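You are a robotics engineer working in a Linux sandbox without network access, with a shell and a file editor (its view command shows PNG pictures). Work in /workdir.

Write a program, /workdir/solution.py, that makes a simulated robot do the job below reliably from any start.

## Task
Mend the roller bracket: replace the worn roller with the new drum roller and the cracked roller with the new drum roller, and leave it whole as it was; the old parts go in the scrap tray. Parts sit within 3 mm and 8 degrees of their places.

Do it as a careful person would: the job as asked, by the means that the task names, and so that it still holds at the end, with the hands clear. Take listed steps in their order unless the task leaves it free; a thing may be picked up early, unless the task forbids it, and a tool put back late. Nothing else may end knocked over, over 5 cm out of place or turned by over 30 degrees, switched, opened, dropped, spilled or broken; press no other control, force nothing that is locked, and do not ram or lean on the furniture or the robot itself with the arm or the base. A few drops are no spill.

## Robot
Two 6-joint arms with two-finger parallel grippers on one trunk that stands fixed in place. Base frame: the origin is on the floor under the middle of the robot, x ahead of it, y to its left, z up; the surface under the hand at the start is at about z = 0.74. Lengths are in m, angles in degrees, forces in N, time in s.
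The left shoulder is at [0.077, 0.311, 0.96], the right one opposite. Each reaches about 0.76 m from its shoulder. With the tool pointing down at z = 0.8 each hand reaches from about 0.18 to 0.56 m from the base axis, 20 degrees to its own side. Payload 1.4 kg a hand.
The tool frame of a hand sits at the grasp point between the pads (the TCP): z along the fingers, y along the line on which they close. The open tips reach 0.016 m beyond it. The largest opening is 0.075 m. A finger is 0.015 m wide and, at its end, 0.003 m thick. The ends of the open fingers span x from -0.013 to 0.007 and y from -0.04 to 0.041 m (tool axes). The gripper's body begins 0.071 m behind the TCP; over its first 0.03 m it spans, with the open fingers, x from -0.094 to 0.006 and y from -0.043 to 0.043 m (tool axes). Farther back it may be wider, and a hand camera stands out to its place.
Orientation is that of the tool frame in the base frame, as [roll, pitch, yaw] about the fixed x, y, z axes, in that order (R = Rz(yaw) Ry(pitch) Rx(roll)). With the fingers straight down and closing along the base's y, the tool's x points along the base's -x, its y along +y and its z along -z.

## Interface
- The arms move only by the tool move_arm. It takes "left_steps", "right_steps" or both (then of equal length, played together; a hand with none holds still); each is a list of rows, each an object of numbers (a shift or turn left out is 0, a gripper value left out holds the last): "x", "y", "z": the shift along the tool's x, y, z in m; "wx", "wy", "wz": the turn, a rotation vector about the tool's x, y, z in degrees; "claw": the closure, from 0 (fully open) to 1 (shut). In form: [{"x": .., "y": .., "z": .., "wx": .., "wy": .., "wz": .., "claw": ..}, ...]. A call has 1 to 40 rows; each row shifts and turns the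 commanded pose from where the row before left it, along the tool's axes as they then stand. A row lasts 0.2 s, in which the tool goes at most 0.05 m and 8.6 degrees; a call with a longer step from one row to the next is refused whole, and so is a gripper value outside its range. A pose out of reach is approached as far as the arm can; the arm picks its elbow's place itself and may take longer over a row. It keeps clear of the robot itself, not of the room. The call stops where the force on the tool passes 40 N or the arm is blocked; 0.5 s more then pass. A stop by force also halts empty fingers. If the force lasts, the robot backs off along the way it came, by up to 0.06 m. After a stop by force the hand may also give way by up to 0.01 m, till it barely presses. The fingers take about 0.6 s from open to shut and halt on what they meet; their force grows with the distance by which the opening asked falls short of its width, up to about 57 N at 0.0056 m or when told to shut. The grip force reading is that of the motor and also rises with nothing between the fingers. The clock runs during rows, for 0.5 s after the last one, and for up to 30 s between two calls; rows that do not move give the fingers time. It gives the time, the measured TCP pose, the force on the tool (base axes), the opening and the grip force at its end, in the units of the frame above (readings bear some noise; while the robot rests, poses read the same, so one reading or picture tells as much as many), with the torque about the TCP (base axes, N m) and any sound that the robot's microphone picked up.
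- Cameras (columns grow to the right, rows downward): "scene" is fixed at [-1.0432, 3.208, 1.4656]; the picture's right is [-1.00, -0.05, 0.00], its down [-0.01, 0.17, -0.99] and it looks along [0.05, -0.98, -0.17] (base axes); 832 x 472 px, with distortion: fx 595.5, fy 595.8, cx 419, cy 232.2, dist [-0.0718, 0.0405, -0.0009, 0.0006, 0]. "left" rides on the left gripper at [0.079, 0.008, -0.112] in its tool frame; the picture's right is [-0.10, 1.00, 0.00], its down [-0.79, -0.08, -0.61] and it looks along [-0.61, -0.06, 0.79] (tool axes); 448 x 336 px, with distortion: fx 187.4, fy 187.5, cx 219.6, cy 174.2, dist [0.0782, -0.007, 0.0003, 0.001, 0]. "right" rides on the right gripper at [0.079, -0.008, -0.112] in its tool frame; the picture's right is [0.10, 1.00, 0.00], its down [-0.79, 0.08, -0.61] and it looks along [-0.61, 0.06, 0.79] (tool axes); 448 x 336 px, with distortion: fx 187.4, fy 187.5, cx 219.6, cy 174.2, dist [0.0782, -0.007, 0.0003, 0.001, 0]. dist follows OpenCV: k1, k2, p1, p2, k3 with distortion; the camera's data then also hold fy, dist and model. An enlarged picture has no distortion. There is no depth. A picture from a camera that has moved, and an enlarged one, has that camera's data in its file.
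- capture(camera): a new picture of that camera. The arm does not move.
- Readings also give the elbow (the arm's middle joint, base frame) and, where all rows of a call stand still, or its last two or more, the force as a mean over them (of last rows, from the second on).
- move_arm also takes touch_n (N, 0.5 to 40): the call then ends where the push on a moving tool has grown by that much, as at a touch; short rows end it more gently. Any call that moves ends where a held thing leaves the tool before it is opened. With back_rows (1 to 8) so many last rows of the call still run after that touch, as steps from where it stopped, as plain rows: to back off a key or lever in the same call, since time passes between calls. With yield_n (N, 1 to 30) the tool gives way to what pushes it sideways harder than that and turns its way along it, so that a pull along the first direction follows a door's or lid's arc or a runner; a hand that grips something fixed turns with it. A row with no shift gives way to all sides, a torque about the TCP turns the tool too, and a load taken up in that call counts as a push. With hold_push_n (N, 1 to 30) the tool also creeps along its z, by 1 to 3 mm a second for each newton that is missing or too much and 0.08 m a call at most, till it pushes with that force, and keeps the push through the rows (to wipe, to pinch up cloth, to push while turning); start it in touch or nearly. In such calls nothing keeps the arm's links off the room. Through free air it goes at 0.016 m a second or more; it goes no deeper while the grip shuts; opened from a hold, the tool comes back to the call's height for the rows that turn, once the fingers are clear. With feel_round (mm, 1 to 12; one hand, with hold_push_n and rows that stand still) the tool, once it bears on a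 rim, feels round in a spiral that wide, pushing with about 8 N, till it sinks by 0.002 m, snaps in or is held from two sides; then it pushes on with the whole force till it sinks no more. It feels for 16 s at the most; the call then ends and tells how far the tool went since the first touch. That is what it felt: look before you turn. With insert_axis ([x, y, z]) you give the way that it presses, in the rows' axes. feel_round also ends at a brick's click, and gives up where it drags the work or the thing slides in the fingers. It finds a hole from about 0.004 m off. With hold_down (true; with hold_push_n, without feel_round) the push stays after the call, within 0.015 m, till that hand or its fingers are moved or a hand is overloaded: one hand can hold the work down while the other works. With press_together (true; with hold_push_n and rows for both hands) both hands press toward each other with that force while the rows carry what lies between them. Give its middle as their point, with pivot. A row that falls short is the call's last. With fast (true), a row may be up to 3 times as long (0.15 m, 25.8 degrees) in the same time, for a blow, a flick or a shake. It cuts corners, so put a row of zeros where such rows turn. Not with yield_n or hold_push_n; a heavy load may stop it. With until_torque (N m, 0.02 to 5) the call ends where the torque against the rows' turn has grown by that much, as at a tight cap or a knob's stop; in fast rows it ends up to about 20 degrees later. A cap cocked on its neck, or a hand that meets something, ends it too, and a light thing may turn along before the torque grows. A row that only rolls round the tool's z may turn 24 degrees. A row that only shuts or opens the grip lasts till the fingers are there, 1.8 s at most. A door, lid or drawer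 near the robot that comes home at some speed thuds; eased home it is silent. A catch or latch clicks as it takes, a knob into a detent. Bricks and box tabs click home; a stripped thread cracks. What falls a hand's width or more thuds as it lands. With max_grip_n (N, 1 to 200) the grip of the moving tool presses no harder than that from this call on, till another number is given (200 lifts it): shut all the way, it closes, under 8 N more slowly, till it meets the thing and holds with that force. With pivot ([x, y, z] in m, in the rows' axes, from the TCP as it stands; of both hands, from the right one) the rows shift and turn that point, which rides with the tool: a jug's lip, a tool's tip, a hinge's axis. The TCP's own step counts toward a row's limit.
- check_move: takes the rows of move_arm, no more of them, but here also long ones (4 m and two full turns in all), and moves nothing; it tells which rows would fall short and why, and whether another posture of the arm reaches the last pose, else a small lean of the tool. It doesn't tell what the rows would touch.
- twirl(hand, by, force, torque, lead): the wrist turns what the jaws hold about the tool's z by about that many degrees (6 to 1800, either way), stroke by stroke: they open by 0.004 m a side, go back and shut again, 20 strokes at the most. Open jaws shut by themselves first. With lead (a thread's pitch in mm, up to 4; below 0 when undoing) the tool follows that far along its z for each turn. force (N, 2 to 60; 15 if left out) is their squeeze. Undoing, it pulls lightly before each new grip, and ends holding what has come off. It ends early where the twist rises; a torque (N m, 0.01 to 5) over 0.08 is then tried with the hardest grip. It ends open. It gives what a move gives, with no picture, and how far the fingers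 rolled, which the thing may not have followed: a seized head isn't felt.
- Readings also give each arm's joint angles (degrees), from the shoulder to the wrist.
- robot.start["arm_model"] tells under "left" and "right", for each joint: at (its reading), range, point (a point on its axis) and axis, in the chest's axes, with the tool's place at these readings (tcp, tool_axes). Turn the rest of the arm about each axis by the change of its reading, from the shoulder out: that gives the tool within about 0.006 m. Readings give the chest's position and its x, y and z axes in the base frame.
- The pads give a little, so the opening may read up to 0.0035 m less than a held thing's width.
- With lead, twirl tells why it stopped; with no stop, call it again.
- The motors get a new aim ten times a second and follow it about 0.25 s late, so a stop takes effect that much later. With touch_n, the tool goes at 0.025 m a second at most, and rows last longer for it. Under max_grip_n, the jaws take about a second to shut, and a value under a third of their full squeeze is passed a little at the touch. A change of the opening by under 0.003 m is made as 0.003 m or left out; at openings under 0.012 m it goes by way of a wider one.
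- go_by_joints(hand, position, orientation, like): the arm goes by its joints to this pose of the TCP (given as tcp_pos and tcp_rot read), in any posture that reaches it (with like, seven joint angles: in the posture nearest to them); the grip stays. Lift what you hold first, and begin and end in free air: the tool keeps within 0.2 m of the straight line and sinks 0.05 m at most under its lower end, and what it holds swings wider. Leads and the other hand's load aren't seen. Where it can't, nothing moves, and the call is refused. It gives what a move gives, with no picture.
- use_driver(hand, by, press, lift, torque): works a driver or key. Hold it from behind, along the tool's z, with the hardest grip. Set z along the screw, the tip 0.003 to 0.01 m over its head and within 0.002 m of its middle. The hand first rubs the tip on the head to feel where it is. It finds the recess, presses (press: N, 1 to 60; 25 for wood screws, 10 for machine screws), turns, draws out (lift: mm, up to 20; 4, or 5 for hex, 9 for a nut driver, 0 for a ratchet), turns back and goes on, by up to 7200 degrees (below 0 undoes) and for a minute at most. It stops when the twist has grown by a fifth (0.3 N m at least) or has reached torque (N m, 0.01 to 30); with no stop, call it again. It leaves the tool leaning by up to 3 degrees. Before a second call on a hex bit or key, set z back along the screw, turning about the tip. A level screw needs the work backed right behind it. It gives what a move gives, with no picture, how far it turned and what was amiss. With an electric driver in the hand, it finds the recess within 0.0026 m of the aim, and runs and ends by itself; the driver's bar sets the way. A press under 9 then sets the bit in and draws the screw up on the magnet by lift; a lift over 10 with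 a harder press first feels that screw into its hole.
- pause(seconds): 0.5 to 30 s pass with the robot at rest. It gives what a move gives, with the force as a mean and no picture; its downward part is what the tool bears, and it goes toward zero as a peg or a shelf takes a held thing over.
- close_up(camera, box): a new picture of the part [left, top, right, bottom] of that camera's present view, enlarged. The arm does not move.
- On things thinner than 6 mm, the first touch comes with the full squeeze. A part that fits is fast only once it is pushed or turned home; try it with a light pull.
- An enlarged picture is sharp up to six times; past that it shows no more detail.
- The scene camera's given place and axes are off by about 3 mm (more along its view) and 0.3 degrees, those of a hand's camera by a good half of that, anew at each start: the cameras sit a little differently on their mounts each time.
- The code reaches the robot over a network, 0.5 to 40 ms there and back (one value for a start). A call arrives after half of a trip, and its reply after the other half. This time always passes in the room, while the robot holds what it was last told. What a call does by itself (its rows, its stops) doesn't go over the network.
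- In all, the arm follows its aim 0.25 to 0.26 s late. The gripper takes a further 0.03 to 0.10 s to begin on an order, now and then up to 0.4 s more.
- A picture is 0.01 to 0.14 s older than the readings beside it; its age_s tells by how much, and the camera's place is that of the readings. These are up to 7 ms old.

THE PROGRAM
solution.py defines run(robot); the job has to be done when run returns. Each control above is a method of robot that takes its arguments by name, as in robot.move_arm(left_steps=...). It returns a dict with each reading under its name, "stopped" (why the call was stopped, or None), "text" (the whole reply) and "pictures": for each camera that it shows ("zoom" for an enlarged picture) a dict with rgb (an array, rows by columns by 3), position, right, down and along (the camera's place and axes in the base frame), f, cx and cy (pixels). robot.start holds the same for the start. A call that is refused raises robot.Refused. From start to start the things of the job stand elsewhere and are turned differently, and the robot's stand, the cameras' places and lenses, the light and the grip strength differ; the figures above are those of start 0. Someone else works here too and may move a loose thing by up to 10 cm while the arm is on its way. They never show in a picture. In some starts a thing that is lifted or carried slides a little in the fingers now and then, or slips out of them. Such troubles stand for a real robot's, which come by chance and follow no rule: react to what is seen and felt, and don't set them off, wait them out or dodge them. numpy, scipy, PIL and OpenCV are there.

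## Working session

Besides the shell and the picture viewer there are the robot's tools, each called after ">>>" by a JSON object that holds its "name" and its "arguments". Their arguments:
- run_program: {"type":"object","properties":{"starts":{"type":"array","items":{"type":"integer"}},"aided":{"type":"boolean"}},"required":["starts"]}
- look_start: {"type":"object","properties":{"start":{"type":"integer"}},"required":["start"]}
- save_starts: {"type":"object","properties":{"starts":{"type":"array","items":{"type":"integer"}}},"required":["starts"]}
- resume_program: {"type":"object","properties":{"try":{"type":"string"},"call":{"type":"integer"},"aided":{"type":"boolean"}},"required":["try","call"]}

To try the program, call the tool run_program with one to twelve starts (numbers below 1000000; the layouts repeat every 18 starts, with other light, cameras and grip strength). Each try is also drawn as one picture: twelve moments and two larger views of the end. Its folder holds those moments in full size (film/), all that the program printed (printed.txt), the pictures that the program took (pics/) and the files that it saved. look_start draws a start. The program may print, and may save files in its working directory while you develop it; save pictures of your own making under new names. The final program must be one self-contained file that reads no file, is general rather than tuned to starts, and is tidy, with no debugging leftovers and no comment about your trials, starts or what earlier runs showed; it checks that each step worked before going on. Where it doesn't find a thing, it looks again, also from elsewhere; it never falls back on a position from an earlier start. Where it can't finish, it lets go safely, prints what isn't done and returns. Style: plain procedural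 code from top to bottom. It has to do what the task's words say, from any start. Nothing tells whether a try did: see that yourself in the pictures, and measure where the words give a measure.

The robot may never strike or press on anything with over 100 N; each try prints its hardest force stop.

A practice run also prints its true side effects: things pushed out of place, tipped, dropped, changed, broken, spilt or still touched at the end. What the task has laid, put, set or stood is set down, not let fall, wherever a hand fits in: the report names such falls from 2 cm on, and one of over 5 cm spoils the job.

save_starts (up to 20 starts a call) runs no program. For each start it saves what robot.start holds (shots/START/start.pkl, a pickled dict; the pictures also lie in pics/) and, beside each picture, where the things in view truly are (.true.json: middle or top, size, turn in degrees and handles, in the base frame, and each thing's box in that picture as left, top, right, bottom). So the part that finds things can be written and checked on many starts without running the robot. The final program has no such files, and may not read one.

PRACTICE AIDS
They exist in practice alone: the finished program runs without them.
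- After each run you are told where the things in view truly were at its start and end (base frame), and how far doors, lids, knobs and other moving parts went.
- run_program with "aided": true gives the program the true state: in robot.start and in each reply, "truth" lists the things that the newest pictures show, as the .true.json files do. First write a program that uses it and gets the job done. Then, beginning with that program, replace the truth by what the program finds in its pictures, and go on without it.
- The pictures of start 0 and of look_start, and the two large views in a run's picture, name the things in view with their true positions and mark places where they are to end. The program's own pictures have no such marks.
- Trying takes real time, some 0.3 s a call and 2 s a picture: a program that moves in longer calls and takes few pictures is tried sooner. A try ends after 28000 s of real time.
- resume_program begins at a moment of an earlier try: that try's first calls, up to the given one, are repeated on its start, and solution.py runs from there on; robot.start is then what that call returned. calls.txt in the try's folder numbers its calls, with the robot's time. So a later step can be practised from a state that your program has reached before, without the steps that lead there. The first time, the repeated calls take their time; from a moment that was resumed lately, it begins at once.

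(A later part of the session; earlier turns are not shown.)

```bash
cd /workdir && ls && wc -l src/*.py && cat src/s1*.py src/s2*.py
```

```text
__pycache__
dev
pics
runs
shots
solution.py
src
start0
   88 src/s1_geometry.py
  232 src/s2_arm.py
  256 src/s3_vision.py
   86 src/s4_models.py
  228 src/s5_survey.py
  269 src/s6_plan.py
  403 src/s7_handle.py
  106 src/s8_job.py
 1668 total
"""Mend the roller bracket with two arms.

Each outer shaft carries a roller, a spacer and a push-fit clip.  Shaft by shaft the clip and the
spacer are taken off and laid on the table, the old roller goes to the scrap tray, a new roller
goes on, and the spacer and the clip go back.  Things are found by fitting edge models of them to
the pictures of the hand cameras, afresh before every grip and every fit.

Poses are 4 x 4 matrices in metres.  The sizes of the models are in millimetres.
"""
from contextlib import suppress

import cv2
import numpy as np
from numpy.linalg import inv, norm
from scipy.optimize import least_squares
from scipy.spatial import ConvexHull
from scipy.spatial.transform import Rotation

MM = 0.001
TABLE = 0.74
UP = np.array([0.0, 0.0, 1.0])


class Trouble(Exception):
    """A step of the job that could not be done."""


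# ------------------------------------------------------------------------------------ geometry

def unit(vector):
    return vector / (norm(vector) + 1e-12)


def frame(rotation=np.eye(3), place=(0, 0, 0)):
    pose = np.eye(4)
    pose[:3, :3] = rotation
    pose[:3, 3] = place
    return pose


def spin(vector):
    """The rotation matrix of a rotation vector in radians."""
    return cv2.Rodrigues(np.array(vector, float))[0]


def spin_vector(rotation):
    return cv2.Rodrigues(np.array(rotation, float))[0].ravel()


def upright(place=(0, 0, 0), yaw=0.0):
    return frame(spin(UP * np.radians(yaw)), place)


def bearing(yaw):
    """The level direction at this yaw."""
    return upright(yaw=yaw)[:3, 0]


def yaw_of(pose):
    return np.degrees(np.arctan2(pose[1, 0], pose[0, 0]))


def wrapped(angle, period=360):
    return (angle + period / 2) % period - period / 2


def raised(pose, height, axis=UP):
    return frame(place=np.asarray(axis) * height) @ pose


def apply(pose, points):
    return np.asarray(points) @ pose[:3, :3].T + pose[:3, 3]


def gap(to, start):
    """The shift and the rotation vector, in base axes, that lead from start to the pose to."""
    return np.concatenate([to[:3, 3] - start[:3, 3], spin_vector(to[:3, :3] @ start[:3, :3].T)])


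def advanced(pose, step):
    return frame(spin(step[3:]) @ pose[:3, :3], pose[:3, 3] + step[:3])


def turned_about(pose, vector, pivot):
    rotation = spin(vector)
    return frame(rotation, pivot - rotation @ pivot) @ pose


# ------------------------------------------------------------------------------------ the arms
# The joints are springs with friction.  Moves are planned joint by joint, with the lead that
# friction needs, and then sent as rows.  A hand's "tilt" and "shift" turn its readings into the
# pose that its camera shows it to have.

JOINTS = [0, 1, 3, 4, 5, 6]
STIFFNESS = np.array([80, 80, 80, 10, 10, 10])              # N m per radian
FRICTION = np.array([0.4, 1.0, 1.0, 1.25, 1.05, 0.78])      # degrees of lead before a joint moves
LONGEST_LEAD = 0.2                                          # of the command over a tool that pushes
OPENING = 0.075
TIP = np.array([4, 0, 16]) * MM                             # between the lowest fingertip corners


def make_hand(robot, name):
    start = robot.start
    model = start["arm_model"][name]
    chest = frame(np.array(start["chest axes"]).T, start["chest position"])
    axes = np.array(model["axis"])[JOINTS] @ chest[:3, :3].T
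    tool = Rotation.from_matrix(np.array(model["tool_axes"]).T).as_matrix()
    hand = dict(robot=robot, name=name, side=1 if name == "left" else -1,
                at=np.array(model["at"])[JOINTS], range=np.array(model["range"])[JOINTS],
                axes=axes / norm(axes, axis=1)[:, None],
                points=apply(chest, np.array(model["point"])[JOINTS]),
                tool=chest @ frame(tool, model["tcp"]),
                sag=np.array([0, -0.25, -0.1, -0.1, 0, 0]),
                lead=LONGEST_LEAD, tilt=np.eye(3), shift=np.zeros(3), mount=np.zeros(3), held=None, heard="")
    read(hand, start)
    hand["aim"] = hand["pose"]
    hand["camera"] = dict(start["pictures"][name])
    hand["camera"]["in_tool"] = inv(hand["pose"]) @ camera_frame(hand["camera"])
    return hand


def forward(hand, joints):
    """The tool's pose and the Jacobian at these joint angles."""
    pose = np.eye(4)
    axes, points = [], []
    for axis, point, angle in zip(hand["axes"], hand["points"], np.radians(joints - hand["at"])):
        axes.append(pose[:3, :3] @ axis)
        points.append(apply(pose, point))
        pose = pose @ turned_about(np.eye(4), axis * angle, point)
    pose = pose @ hand["tool"]
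    return pose, np.vstack([np.cross(axes, pose[:3, 3] - points).T, np.transpose(axes)])


def inverse(hand, pose, joints):
    """Joint angles near the given ones that put the tool at pose, and whether they get there."""
    low, high = hand["range"].T
    for _ in range(25):
        now, jacobian = forward(hand, joints)
        error = gap(pose, now)
        if np.abs(error).max() < 3e-5:
            return joints, True
        step = np.degrees(np.linalg.solve(jacobian.T @ jacobian + 1e-5 * np.eye(6),
                                          jacobian.T @ error))
        joints = np.clip(joints + step * min(1, 20 / np.abs(step).max()), low, high)
    return joints, False


def ask(hand, control, /, **arguments):
    """Work one of the robot's controls, and take in what it tells of both hands."""
    try:
        reply = getattr(hand["robot"], control)(**arguments)
    except hand["robot"].Refused as refusal:
        raise Trouble(f"{control} was refused ({refusal})") from refusal
    if "time" in reply:
        read(hand, reply)
        read(hand["other"], reply)
    return reply


def read(hand, reply):
    name = hand["name"]
    rotation = Rotation.from_euler("xyz", reply[name + "_tcp_rot"], degrees=True).as_matrix()
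    hand["pose"] = frame(rotation, reply[name + "_tcp_pos"])
    hand["joints"] = inverse(hand, hand["pose"], np.array(reply[name + "_joint angles"])[JOINTS])[0]
    hand["width"] = reply[name + "_gripper_width"]
    hand["heard"] += str(reply.get("heard", ""))
    hand["reply"] = reply


def where(hand):
    """Where the tool truly is."""
    return frame(hand["tilt"] @ hand["pose"][:3, :3], hand["pose"][:3, 3] + hand["shift"])


def as_read(hand, pose):
    """What the readings say when the tool truly is at pose."""
    return frame(hand["tilt"].T @ pose[:3, :3], pose[:3, 3] - hand["shift"])


def stance(tip, yaw, lean):
    """The tool pose with the fingertips at tip, pointing down and by lean towards yaw."""
    rotation = (spin(UP * np.radians(yaw)) @ spin([0, -np.radians(lean), 0])
                @ np.diag([-1.0, 1.0, -1.0]))
    return frame(rotation, np.asarray(tip) - rotation @ TIP)


def resting_pose(hand):
    return stance((0.28, hand["side"] * 0.47, 0.97), hand["side"] * 25, 10)


def friction(joints):
    return FRICTION + [0, 1.15 * np.sin(np.radians(max(joints[1], 0))), 0, 0, 0, 0]


def push_lead(hand, joints, force):
    """The lead in each joint with which the tool pushes with this force (N, base axes)."""
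    return np.degrees(force @ hand["tilt"] @ forward(hand, joints)[1][:3] / STIFFNESS)


def drive(hand, aims, rest=1, claw=None):
    """Send the arm through these joint aims."""
    rows = []
    for joints in aims:
        pose = forward(hand, np.clip(joints, hand["range"][:, 0] + 0.3, hand["range"][:, 1] - 0.3))[0]
        step = gap(pose, hand["aim"])
        count = int(max(norm(step[:3]) / 0.049, np.degrees(norm(step[3:])) / 8.5)) + 1
        for _ in range(count):
            own = step.reshape(2, 3) @ hand["aim"][:3, :3] / count
            rows.append(dict(zip(("x", "y", "z", "wx", "wy", "wz"),
                                 map(float, [*own[0], *np.degrees(own[1])]))))
            hand["aim"] = advanced(hand["aim"], step / count)
    rows += [{"x": 0.0} for _ in range(rest)]
    if claw is not None:
        rows[0]["claw"] = float(claw)
    for first in range(0, len(rows), 40):
        reply = ask(hand, "move_arm", **{hand["name"] + "_steps": rows[first:first + 40]})
        if reply["stopped"]:
            hand["other"]["aim"] = hand["other"]["pose"]
            hand["lead"] = max(0.85 * hand["lead"], 0.6 * LONGEST_LEAD)
        why = reply["stopped"] or next((reply[key] for key in reply if "out of reach" in key), None)
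        if why:
            reset_aim(hand)
            raise Trouble(f"the {hand['name']} arm did not get there: {why}")


def reset_aim(hand):
    """Command the pose that the hand has: a move that ends early leaves the command unsure."""
    name, reply = hand["name"], hand["reply"]
    hand["aim"] = hand["pose"]
    with suppress(Trouble):
        ask(hand, "go_by_joints", hand=name, position=list(reply[name + "_tcp_pos"]),
            orientation=list(reply[name + "_tcp_rot"]), like=list(reply[name + "_joint angles"]))


def glide(hand, goals, step=0.025, turn=6.0, free=True, pushes=None):
    """Move in straight lines through the goals, on the way to each with its push, if there are
    any.  In free air the arm's sag is learnt on the way."""
    joints, start = hand["joints"], hand["pose"]
    travel = np.zeros(6)
    aims = []
    for goal, push in zip(goals, pushes or np.zeros((len(goals), 3))):
        way = gap(as_read(hand, goal), start)
        count = int(max(norm(way[:3]) / step, np.degrees(norm(way[3:])) / turn)) + 1
        for index in range(1, count + 1):
            reached = inverse(hand, advanced(start, way * index / count), joints)[0]
            change = reached - joints
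            travel = np.where(change * travel > 0, travel + change, change)
            joints = reached
            aims.append(joints + hand["sag"] + push_lead(hand, joints, push)
                        + np.clip(travel / 0.15, -1, 1) * friction(joints))
        start = advanced(start, way)
    drive(hand, aims)
    if free:
        short = joints - hand["joints"]
        if np.any(np.abs(short) > friction(joints) + 1):
            hand["aim"] = forward(hand, aims[-1] - short)[0]
        else:
            hand["sag"] += 0.25 * np.clip(short, -0.6, 0.6) * (np.abs(travel) > 0.8)


def settle(hand, goal, within, point=TIP, tries=8):
    """Nudge the joints till a point of the tool is within (sideways, in height) of its goal."""
    goal = as_read(hand, goal)
    weight = 1 / np.array([within[0], within[0], within[1], *np.radians([1.2, 1.2, 2.0])])
    extra = np.zeros(6)
    for _ in range(tries):
        joints = hand["joints"]
        error = np.concatenate([apply(goal, point) - apply(hand["pose"], point),
                                gap(goal, hand["pose"])[3:]]) * weight
        if max(norm(error[:2]), abs(error[2]), norm(error[3:])) < 1:
            return True
        jacobian = forward(hand, joints)[1]
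        jacobian[:3] += np.cross(jacobian[3:].T, hand["pose"][:3, :3] @ point).T
        jacobian *= np.radians(1) * weight[:, None]
        reluctance = np.diag([12, 12, 12, 1, 1, 0.5])
        change = np.linalg.solve(jacobian.T @ jacobian + reluctance * 0.3, jacobian.T @ error)
        size = np.abs(change)
        way = np.sign(change) * (size * norm(jacobian, axis=0) > 0.35)
        lead = friction(joints) + np.minimum(size, 1.8 * size - 0.3) + extra
        drive(hand, [joints + hand["sag"] + way * lead], rest=2)
        gain = (hand["joints"] - joints) * way
        extra += np.abs(way) * np.where(gain < 0.4 * size, 0.12, np.where(gain > 1.5 * size, -0.12, 0))
    return False


def bear(hand, joints, forces, rest=2):
    """From these joint angles push straight up (N; below 0 down) with each force in turn."""
    drive(hand, [joints + hand["sag"] + push_lead(hand, joints, UP * force) for force in forces], rest)


def lasting_push(hand, joints):
    """The hardest upright push on which a call may end without the arm counting as blocked."""
    return hand["lead"] / norm(forward(hand, joints)[1][:3] @ np.radians(push_lead(hand, joints, UP)))


def tug(hand, joints, force):
    """Push straight up (N; below 0 down) for a moment and ease off.  Gives the push that is left."""
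    limit = 0.45 * lasting_push(hand, joints)
    left = np.clip(force, -limit, limit)
    ramp = np.linspace(left, force, 1 + int(np.ceil(abs(force - left) / 5)))
    bear(hand, joints, [*ramp, force, *ramp[::-1]], rest=1)
    return left


def jaws(hand, opening):
    """Let the arm go slack where it is and set the fingers."""
    drive(hand, [hand["joints"] + hand["sag"]], rest=5, claw=1 - min(opening / OPENING, 1))


def touch_down(hand, goal, deepest):
    """Lower the tool along the upright line through goal till it meets something."""
    glide(hand, [goal], 0.003, free=False)
    while where(hand)[2, 3] > goal[2, 3] - deepest:
        height = where(hand)[2, 3]
        glide(hand, [raised(goal, height - 0.006 - goal[2, 3])], 0.003, free=False)
        if height - where(hand)[2, 3] < 0.002:
            return True
    return False
```

```bash
cd /workdir && cat src/s3*.py src/s4*.py
```

```text
# ------------------------------------------------------------------------------------ shapes
# A shape has edges (points with their direction), barrels (upright cylinders, whose outline
# depends on the eye) and solids (convex bodies that hide edges).

def circle(radius, z, count=40):
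    angle = np.arange(count) * 2 * np.pi / count
    cos, sin, zero = np.cos(angle), np.sin(angle), np.zeros(count)
    return np.column_stack([radius * cos * MM, radius * sin * MM, zero + z * MM, -sin, cos, zero])


def line(start, end, count):
    start, way = np.array(start, float), np.subtract(end, start)
    part = (np.arange(count)[:, None] + 0.5) / count
    return np.hstack([(start + way * part) * MM, np.tile(way / norm(way), (count, 1))])


def solid(points):
    return np.unique(ConvexHull(points).equations.round(6), axis=0)


def drum(*profile):
    return solid(np.vstack([circle(radius, z, 16)[:, :3] for radius, z in profile]))


def barrel(radius, low, high):
    return np.array([0, 0, low, 0, 0, high, radius]) * MM


def make_shape(edges, barrels=(), solids=()):
    return dict(edges=np.vstack(edges), barrels=list(barrels), solids=list(solids))


def placed(shape, pose):
    edges = shape["edges"]
    return make_shape([np.hstack([apply(pose, edges[:, :3]), edges[:, 3:] @ pose[:3, :3].T])],
                      [np.r_[apply(pose, b[:3]), apply(pose, b[3:6]), b[6]] for b in shape["barrels"]],
                      [planes @ inv(pose) for planes in shape["solids"]])


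def joined(shapes):
    return make_shape([shape["edges"] for shape in shapes],
                      [b for shape in shapes for b in shape["barrels"]],
                      [s for shape in shapes for s in shape["solids"]])


def hidden(points, eye, solids, margin):
    """Which points have a solid, grown by margin, between them and the eye."""
    out = np.zeros(len(points), bool)
    for planes in solids:
        here = points @ planes[:, :3].T + planes[:, 3] - margin
        there = planes[:, :3] @ eye + planes[:, 3] - margin
        part = here / np.where(np.abs(here - there) < 1e-12, 1e-12, here - there)
        enter = np.where((here > 0) & (there <= 0), part, 0).max(1)
        leave = np.where((here <= 0) & (there > 0), part, 1).min(1)
        out |= (enter < leave) & ~((here > 0) & (there > 0)).any(1)
    return out


def outline(shape, eye):
    """All edges of a shape as they lie for an eye in the shape's frame."""
    edges = [shape["edges"]]
    for tube in shape["barrels"]:
        low, high, radius = tube[:3], tube[3:6], tube[6]
        axis = (high - low) / norm(high - low)
        toward = eye - low - axis * ((eye - low) @ axis)
        cos = min(1, radius / norm(toward))
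        toward /= norm(toward)
        for side in (1, -1):
            out = radius * (cos * toward + side * np.sqrt(1 - cos * cos) * np.cross(axis, toward))
            edges.append(line((low + out) / MM, (high + out) / MM, 4 + int(norm(high - low) / 0.004)))
    return np.vstack(edges)


# ------------------------------------------------------------------------------------ pictures

def camera_frame(picture):
    axes = np.array([picture["right"], picture["down"], picture["along"]]).T
    return frame(Rotation.from_matrix(axes).as_matrix(), picture["position"])


def project(view, points):
    local = (np.asarray(points) - view["frame"][:3, 3]) @ view["frame"][:3, :3]
    depth = np.maximum(local[..., 2], 1e-3)
    x, y = local[..., 0] / depth, local[..., 1] / depth
    if "dist" in view:
        k1, k2, p1, p2, _ = view["dist"]
        r2 = np.minimum(x * x + y * y, 4)
        k = 1 + k1 * r2 + k2 * r2 * r2
        x, y = (x * k + 2 * p1 * x * y + p2 * (r2 + 2 * x * x),
                y * k + p1 * (r2 + 2 * y * y) + 2 * p2 * x * y)
    return np.stack([view["cx"] + view["f"] * x, view["cy"] + view.get("fy", view["f"]) * y], -1)


def make_view(picture):
    """A picture with its tone (brightness, warmth, purpleness) and its edge tensor."""
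    view = dict(picture)
    red, green, blue = cv2.split(np.log(cv2.GaussianBlur(view["rgb"].astype(np.float32), (0, 0), 0.9) + 15))
    view["tone"] = cv2.merge([(red + green + blue) / 3, 1.5 * cv2.GaussianBlur(red - blue, (0, 0), 0.6),
                              cv2.GaussianBlur(red + blue - 2 * green, (0, 0), 0.6)])
    dx = cv2.Sobel(view["tone"], cv2.CV_32F, 1, 0) / 8
    dy = cv2.Sobel(view["tone"], cv2.CV_32F, 0, 1) / 8
    view["tensor"] = cv2.merge([(dx * dx).sum(2), (dx * dy).sum(2), (dy * dy).sum(2)])
    grain = np.sqrt(np.percentile(view["tensor"][..., 0] + view["tensor"][..., 2], 40))
    view["knee"] = 3 * grain + 0.004
    view["maps"] = {}
    return view


def aim_view(hand, view):
    """Place a view's camera, and the gripper that blocks it, by what is known of the hand."""
    view["tool"] = frame(hand["tilt"] @ view["read"][:3, :3], view["read"][:3, 3] + hand["shift"])
    view["frame"] = view["tool"] @ frame(place=-hand["mount"]) @ inv(view["read"]) @ camera_frame(view)
    view["gripper"] = [apply(view["tool"], corners) for corners in gripper_corners(view["width"])]
    view["screens"] = [solid(corners) for corners in view["gripper"]]
    return view


def take_view(hand, centre=None, radius=None):
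    """A new picture from the hand: whole, or enlarged about a ball at centre."""
    camera = hand["camera"]
    if centre is None:
        picture = ask(hand, "capture", camera=hand["name"])["pictures"][hand["name"]]
    else:
        camera["frame"] = where(hand) @ frame(place=-hand["mount"]) @ camera["in_tool"]
        size = np.array(camera["rgb"].shape[1::-1])
        rim = project(camera, centre + radius * circle(1000, 0, 8)[:, :3] @ camera["frame"][:3, :3].T)
        half = np.minimum(max(np.ptp(rim, axis=0).max() / 2, 38), size / 2 - 1)
        middle = np.clip((rim.min(0) + rim.max(0)) / 2, half, size - half)
        box = [int(edge) for edge in (*(middle - half), *(middle + half))]
        picture = ask(hand, "close_up", camera=hand["name"], box=box)["pictures"]["zoom"]
    view = make_view(picture)
    view.update(read=hand["pose"], width=hand["width"])
    return aim_view(hand, view)


def open_pixels(view):
    """Where the gripper does not block the picture."""
    mask = np.ones(view["rgb"].shape[:2], np.uint8)
    for corners in view["gripper"]:
        corners = np.vstack([corners, *((corners + corner) / 2 for corner in corners)])
        cv2.fillConvexPoly(mask, cv2.convexHull(project(view, corners).astype(np.int32)), 0)
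    reach = 2 * int(view["f"] / 45) + 1
    return cv2.erode(mask, np.ones((reach, reach)))


def seen_edges(view, shape, pose, screens):
    """The shape's edge points that show in the view, with their pixels and their normals."""
    eye = apply(inv(pose), view["frame"][:3, 3])
    edges = outline(shape, eye)
    points = apply(pose, edges[:, :3])
    pixels = project(view, points)
    shown = np.all((pixels > 3) & (pixels < np.array(view["rgb"].shape[1::-1]) - 4), axis=1)
    shown[shown] = ~hidden(edges[shown, :3], eye, shape["solids"], -0.0003)
    shown[shown] = ~hidden(points[shown], view["frame"][:3, 3], screens, 0.0012)
    points, pixels = points[shown], pixels[shown]
    along = project(view, points + edges[shown, 3:] @ pose[:3, :3].T * 1e-4) - pixels
    return points, pixels, along[:, ::-1] * [-1, 1] / (norm(along, axis=1)[:, None] + 1e-12)


def edge_strength(view, tensor, nx, ny):
    """How surely (0 to 1) there is an edge with this normal, and its raw contrast."""
    across = tensor[..., 0] * nx * nx + 2 * tensor[..., 1] * nx * ny + tensor[..., 2] * ny * ny
    clear = np.maximum(3 * across - 2 * (tensor[..., 0] + tensor[..., 2]), 0)
    return clear / (clear + view["knee"] ** 2), np.sqrt(np.maximum(across, 0))


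def ridges(view, pixels, normals, reach):
    """Offsets and sureness of the picture's edges along each normal."""
    offsets = np.arange(-reach - 1, reach + 2)
    spots = (pixels[:, None] + normals[:, None] * offsets[None, :, None]).astype(np.float32)
    tensor = cv2.remap(view["tensor"], spots[..., 0], spots[..., 1], cv2.INTER_LINEAR)
    sure, raw = edge_strength(view, tensor, normals[:, :1], normals[:, 1:])
    before, here, after = raw[:, :-2], raw[:, 1:-1], raw[:, 2:]
    peak = (here >= before) & (here > after)
    fine = np.where(peak, 0.5 * (after - before) / np.maximum(2 * here - before - after, 1e-9), 0)
    return offsets[1:-1] + fine, peak * sure[:, 1:-1]


def agreement(view, shape, pose, screens):
    """The share of the shape's visible edges that the picture bears out; less if only few show."""
    _, pixels, normals = seen_edges(view, shape, pose, screens)
    if len(pixels) < 15:
        return 0.0
    offsets, sure = ridges(view, pixels, normals, 3)
    return float((sure * np.exp(-0.5 * (offsets / 1.2) ** 2)).max(1).sum() / max(len(pixels), 55))


def fit(view, shape, pose, prior, leeway, screens, sigmas=(4, 2.5, 1.7, 1.2)):
    """Draw a pose to the picture's edges.  leeway is its likely error about the prior, along
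    (mm) and about (degrees) the prior's own axes.  Gives the pose and its agreement."""
    own = np.kron(np.eye(2), prior[:3, :3].T)
    stiff = own / np.r_[np.multiply(leeway[:3], MM), np.radians(leeway[3:])][:, None]
    for sigma in sigmas:
        points, pixels, normals = seen_edges(view, shape, pose, screens)
        if len(points) < 15:
            return pose, 0.0
        offsets, sure = ridges(view, pixels, normals, int(3 * sigma + 3))
        slope = np.column_stack([((project(view, points + axis * 1e-5) - pixels) * normals).sum(1) / 1e-5
                                 for axis in np.eye(3)])
        jacobian = np.hstack([slope, np.cross(points - pose[:3, 3], slope)])
        local = apply(inv(pose), points)
        for _ in range(6):
            moved = ((project(view, apply(pose, local)) - pixels) * normals).sum(1)
            pull = sure * np.exp(-0.5 * ((offsets - moved[:, None]) / sigma) ** 2)
            total = pull.sum(1)
            error = (pull * offsets).sum(1) / (total + 1e-9) - moved
            weight = total / (total + 0.25) / (2 * sigma * sigma)
            pose = advanced(pose, np.linalg.solve(
                jacobian.T @ (jacobian * weight[:, None]) + stiff.T @ stiff,
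                jacobian.T @ (weight * error) + stiff.T @ stiff @ gap(prior, pose)))
    return pose, agreement(view, shape, pose, screens)


def edge_maps(view, blur):
    """For twelve directions, how much more edge there is near each pixel than around it."""
    if blur not in view["maps"]:
        maps = []
        for angle in np.arange(12) * np.pi / 12:
            sure = edge_strength(view, view["tensor"], np.cos(angle), np.sin(angle))[0]
            near = cv2.dilate(sure.astype(np.float32), np.ones((blur, blur)))
            near = cv2.GaussianBlur(near, (0, 0), 0.4 * blur)
            maps.append(near - 0.6 * cv2.GaussianBlur(near, (0, 0), 3 * blur))
        view["maps"][blur] = np.array(maps)
    return view["maps"][blur]


def sweep(view, shape, starts, reach, blur, keep, masked=True):
    """The likeliest poses when each start is slid up to reach across its own x-y plane."""
    maps = edge_maps(view, blur) * (open_pixels(view) if masked else 1)
    maps = np.pad(maps, ((0, 0), (1, 1), (1, 1)))
    found = []
    for start in starts:
        points, _, normals = seen_edges(view, shape, start, ())
        if len(points) < 15:
            continue
        total = len(outline(shape, apply(inv(start), view["frame"][:3, 3])))
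        share = min(1, len(points) / (0.45 * total))
        every = len(points) // 160 + 1
        points, normals = points[::every], normals[::every]
        pitch = 0.6 * blur * norm(points.mean(0) - view["frame"][:3, 3]) / view["f"]
        ticks = np.linspace(-reach, reach, 2 * int(reach / pitch) + 3)
        shifts = np.stack(np.meshgrid(ticks, ticks), -1) @ start[:3, :2].T
        pixels = np.rint(project(view, points + shifts[:, :, None]) + 1).astype(int)
        pixels = np.clip(pixels, 0, np.array(maps.shape[:0:-1]) - 1)
        direction = np.rint(np.arctan2(normals[:, 1], normals[:, 0]) * 12 / np.pi).astype(int) % 12
        score = maps[direction, pixels[..., 1], pixels[..., 0]].mean(2) * share
        peaks = score == cv2.dilate(score, np.ones((5, 5)))
        for index in np.argsort(-score[peaks])[:keep]:
            found.append((score[peaks][index], frame(place=shifts[peaks][index]) @ start))
    best = []
    for _, pose in sorted(found, key=lambda entry: -entry[0]):
        if len(best) < keep and all(norm(gap(pose, other) * [1, 1, 1, 0, 0, 0.03]) > 0.004 for other in best):
            best.append(pose)
    return best


# ------------------------------------------------------------------------------------ models
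# Parts have their origin in the middle of their underside.  The bracket has its origin on the
# table under its middle, x along it and y towards its flange.

SHAFTS = ((-125, 15), (125, 15))
IDLER = (0, -15)
SHAFT_TOP = 74
PLATE = 0.005
SEATS = {"roller": 21, "spacer": 55, "clip": 63}


def gripper_corners(width):
    """The corners of the convex pieces of the gripper, in the tool frame."""
    pieces = [[(x, y, z) for x in (-94, 8) for y in (-46, 46) for z in (-71, -104)],
              [(x, y, z) for x in (-75, 8) for y in (-46, 46) for z in (-62, -71)]]
    tip, knee, base = (4, -9.7, 2.4, 16), (4, -27.6, 7.3, -11.3), (7, -61, 24, -62)
    for side in (1, -1):
        for levels in ((tip, knee), (knee, base)):
            pieces.append([(x, side * (width / MM / 2 + y), z) for near, far, thick, z in levels
                           for x in (near, far) for y in (0, thick)])
    return [np.array(piece) * MM for piece in pieces]


def finger_shape(width):
    edges = []
    for side in (1, -1):
        def at(x, y, z):
            return x, side * (width / MM / 2 + 0.17 + y), z
        edges += [line(at(4, 0.5, 16), at(4, 1.9, 16), 4), line(at(4, 2.4, 16), at(4, 7.3, -11.3), 12),
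                  line(at(4, 7.3, -11.3), at(6, 17.5, -40), 12), line(at(4, 0, 16), at(-9.7, 0, 16), 6),
                  line(at(-9.7, 0, 16), at(-46.5, 0, -40), 20)]
    return make_shape(edges)


def roller_shape():
    edges = [circle(29, 9), circle(29, 25), circle(27.1, 27), circle(21.5, 27),
             circle(11, 34, 28), circle(6.25, 33, 20)]
    return make_shape(edges, [barrel(29, 9, 25), barrel(11, 27, 33)],
                      [drum((27, 7), (29, 9), (29, 25), (27, 27)), drum((11, 0), (11, 31))])


def spacer_shape():
    edges = [circle(12.5, 0.45, 36), circle(12.5, 6.6, 36), circle(7.4, 7, 20), circle(6.4, 6, 20)]
    return make_shape(edges, [barrel(12.5, 0.5, 6.5)], [drum((12.5, 0), (12.5, 5.5))])


def clip_shape():
    corners = [apply(upright(yaw=yaw), corner) for yaw in (0, 120, 240)
               for corner in ((2, 17.1, 0), (-2, 17.1, 0), (-8.02, 4.63, 0))]
    top = UP * 8.42
    edges = [circle(5.7, 8.42, 16), circle(4.8, 7.75, 16)]
    for index, (start, end) in enumerate(zip(corners, corners[1:] + corners[:1])):
        count = 9 if index % 3 else 3
        edges += [line(start, end, count), line(start + top, end + top, count)]
        if index % 3 < 2:
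            edges.append(line(start + UP, start + top - UP, 3))
    return make_shape(edges, [], [solid(np.vstack([corners, corners + top]) * [0.96, 0.96, 0.8] * MM)])


def frame_shape():
    """What never leaves the bracket: plate, flange, shafts, washers and the idler's stack."""
    edges = [line((60, -61.7, 5), (-60, -61.7, 5), 24), line((170, 62.8, 22), (-170, 62.8, 22), 64),
             line((170, 59.6, 5), (-170, 59.6, 5), 32)]
    for side in (1, -1):
        edges += [line((side * 169.7, 59.6, 5), (side * 169.7, -28, 5), 20),
                  line((side * 159, -39.2, 5), (side * 60, -61.7, 5), 22),
                  line((side * 169.7, 59.6, 5), (side * 169.7, 59.6, 22), 3)]
    shaft = make_shape([circle(2.65, SHAFT_TOP, 12), circle(13, 21, 24)],
                       [barrel(5.9, 22, 60), barrel(4.2, 63, 72)],
                       [drum((5.9, 21), (5.9, 61)), drum((4.2, 61), (4.2, 72)), drum((13, 18), (13, 21))])
    idler = make_shape([circle(25, 26.9), circle(25, 49.6)], [],
                       [drum((25, 48.6), (25, 49.6)), drum((20, 26.9), (20, 49.6))])
    shapes = [make_shape(edges), placed(idler, seat(IDLER, 0)),
              placed(SHAPES["spacer"], seat(IDLER, SEATS["spacer"])),
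              placed(SHAPES["clip"], seat(IDLER, SEATS["clip"]))]
    return joined(shapes + [placed(shaft, seat(spot, 0)) for spot in (*SHAFTS, IDLER)])


def seat(spot, height):
    return frame(place=np.array([*spot, height]) * MM)


SHAPES = {"roller": roller_shape(), "spacer": spacer_shape(), "clip": clip_shape()}
FRAME = frame_shape()
```

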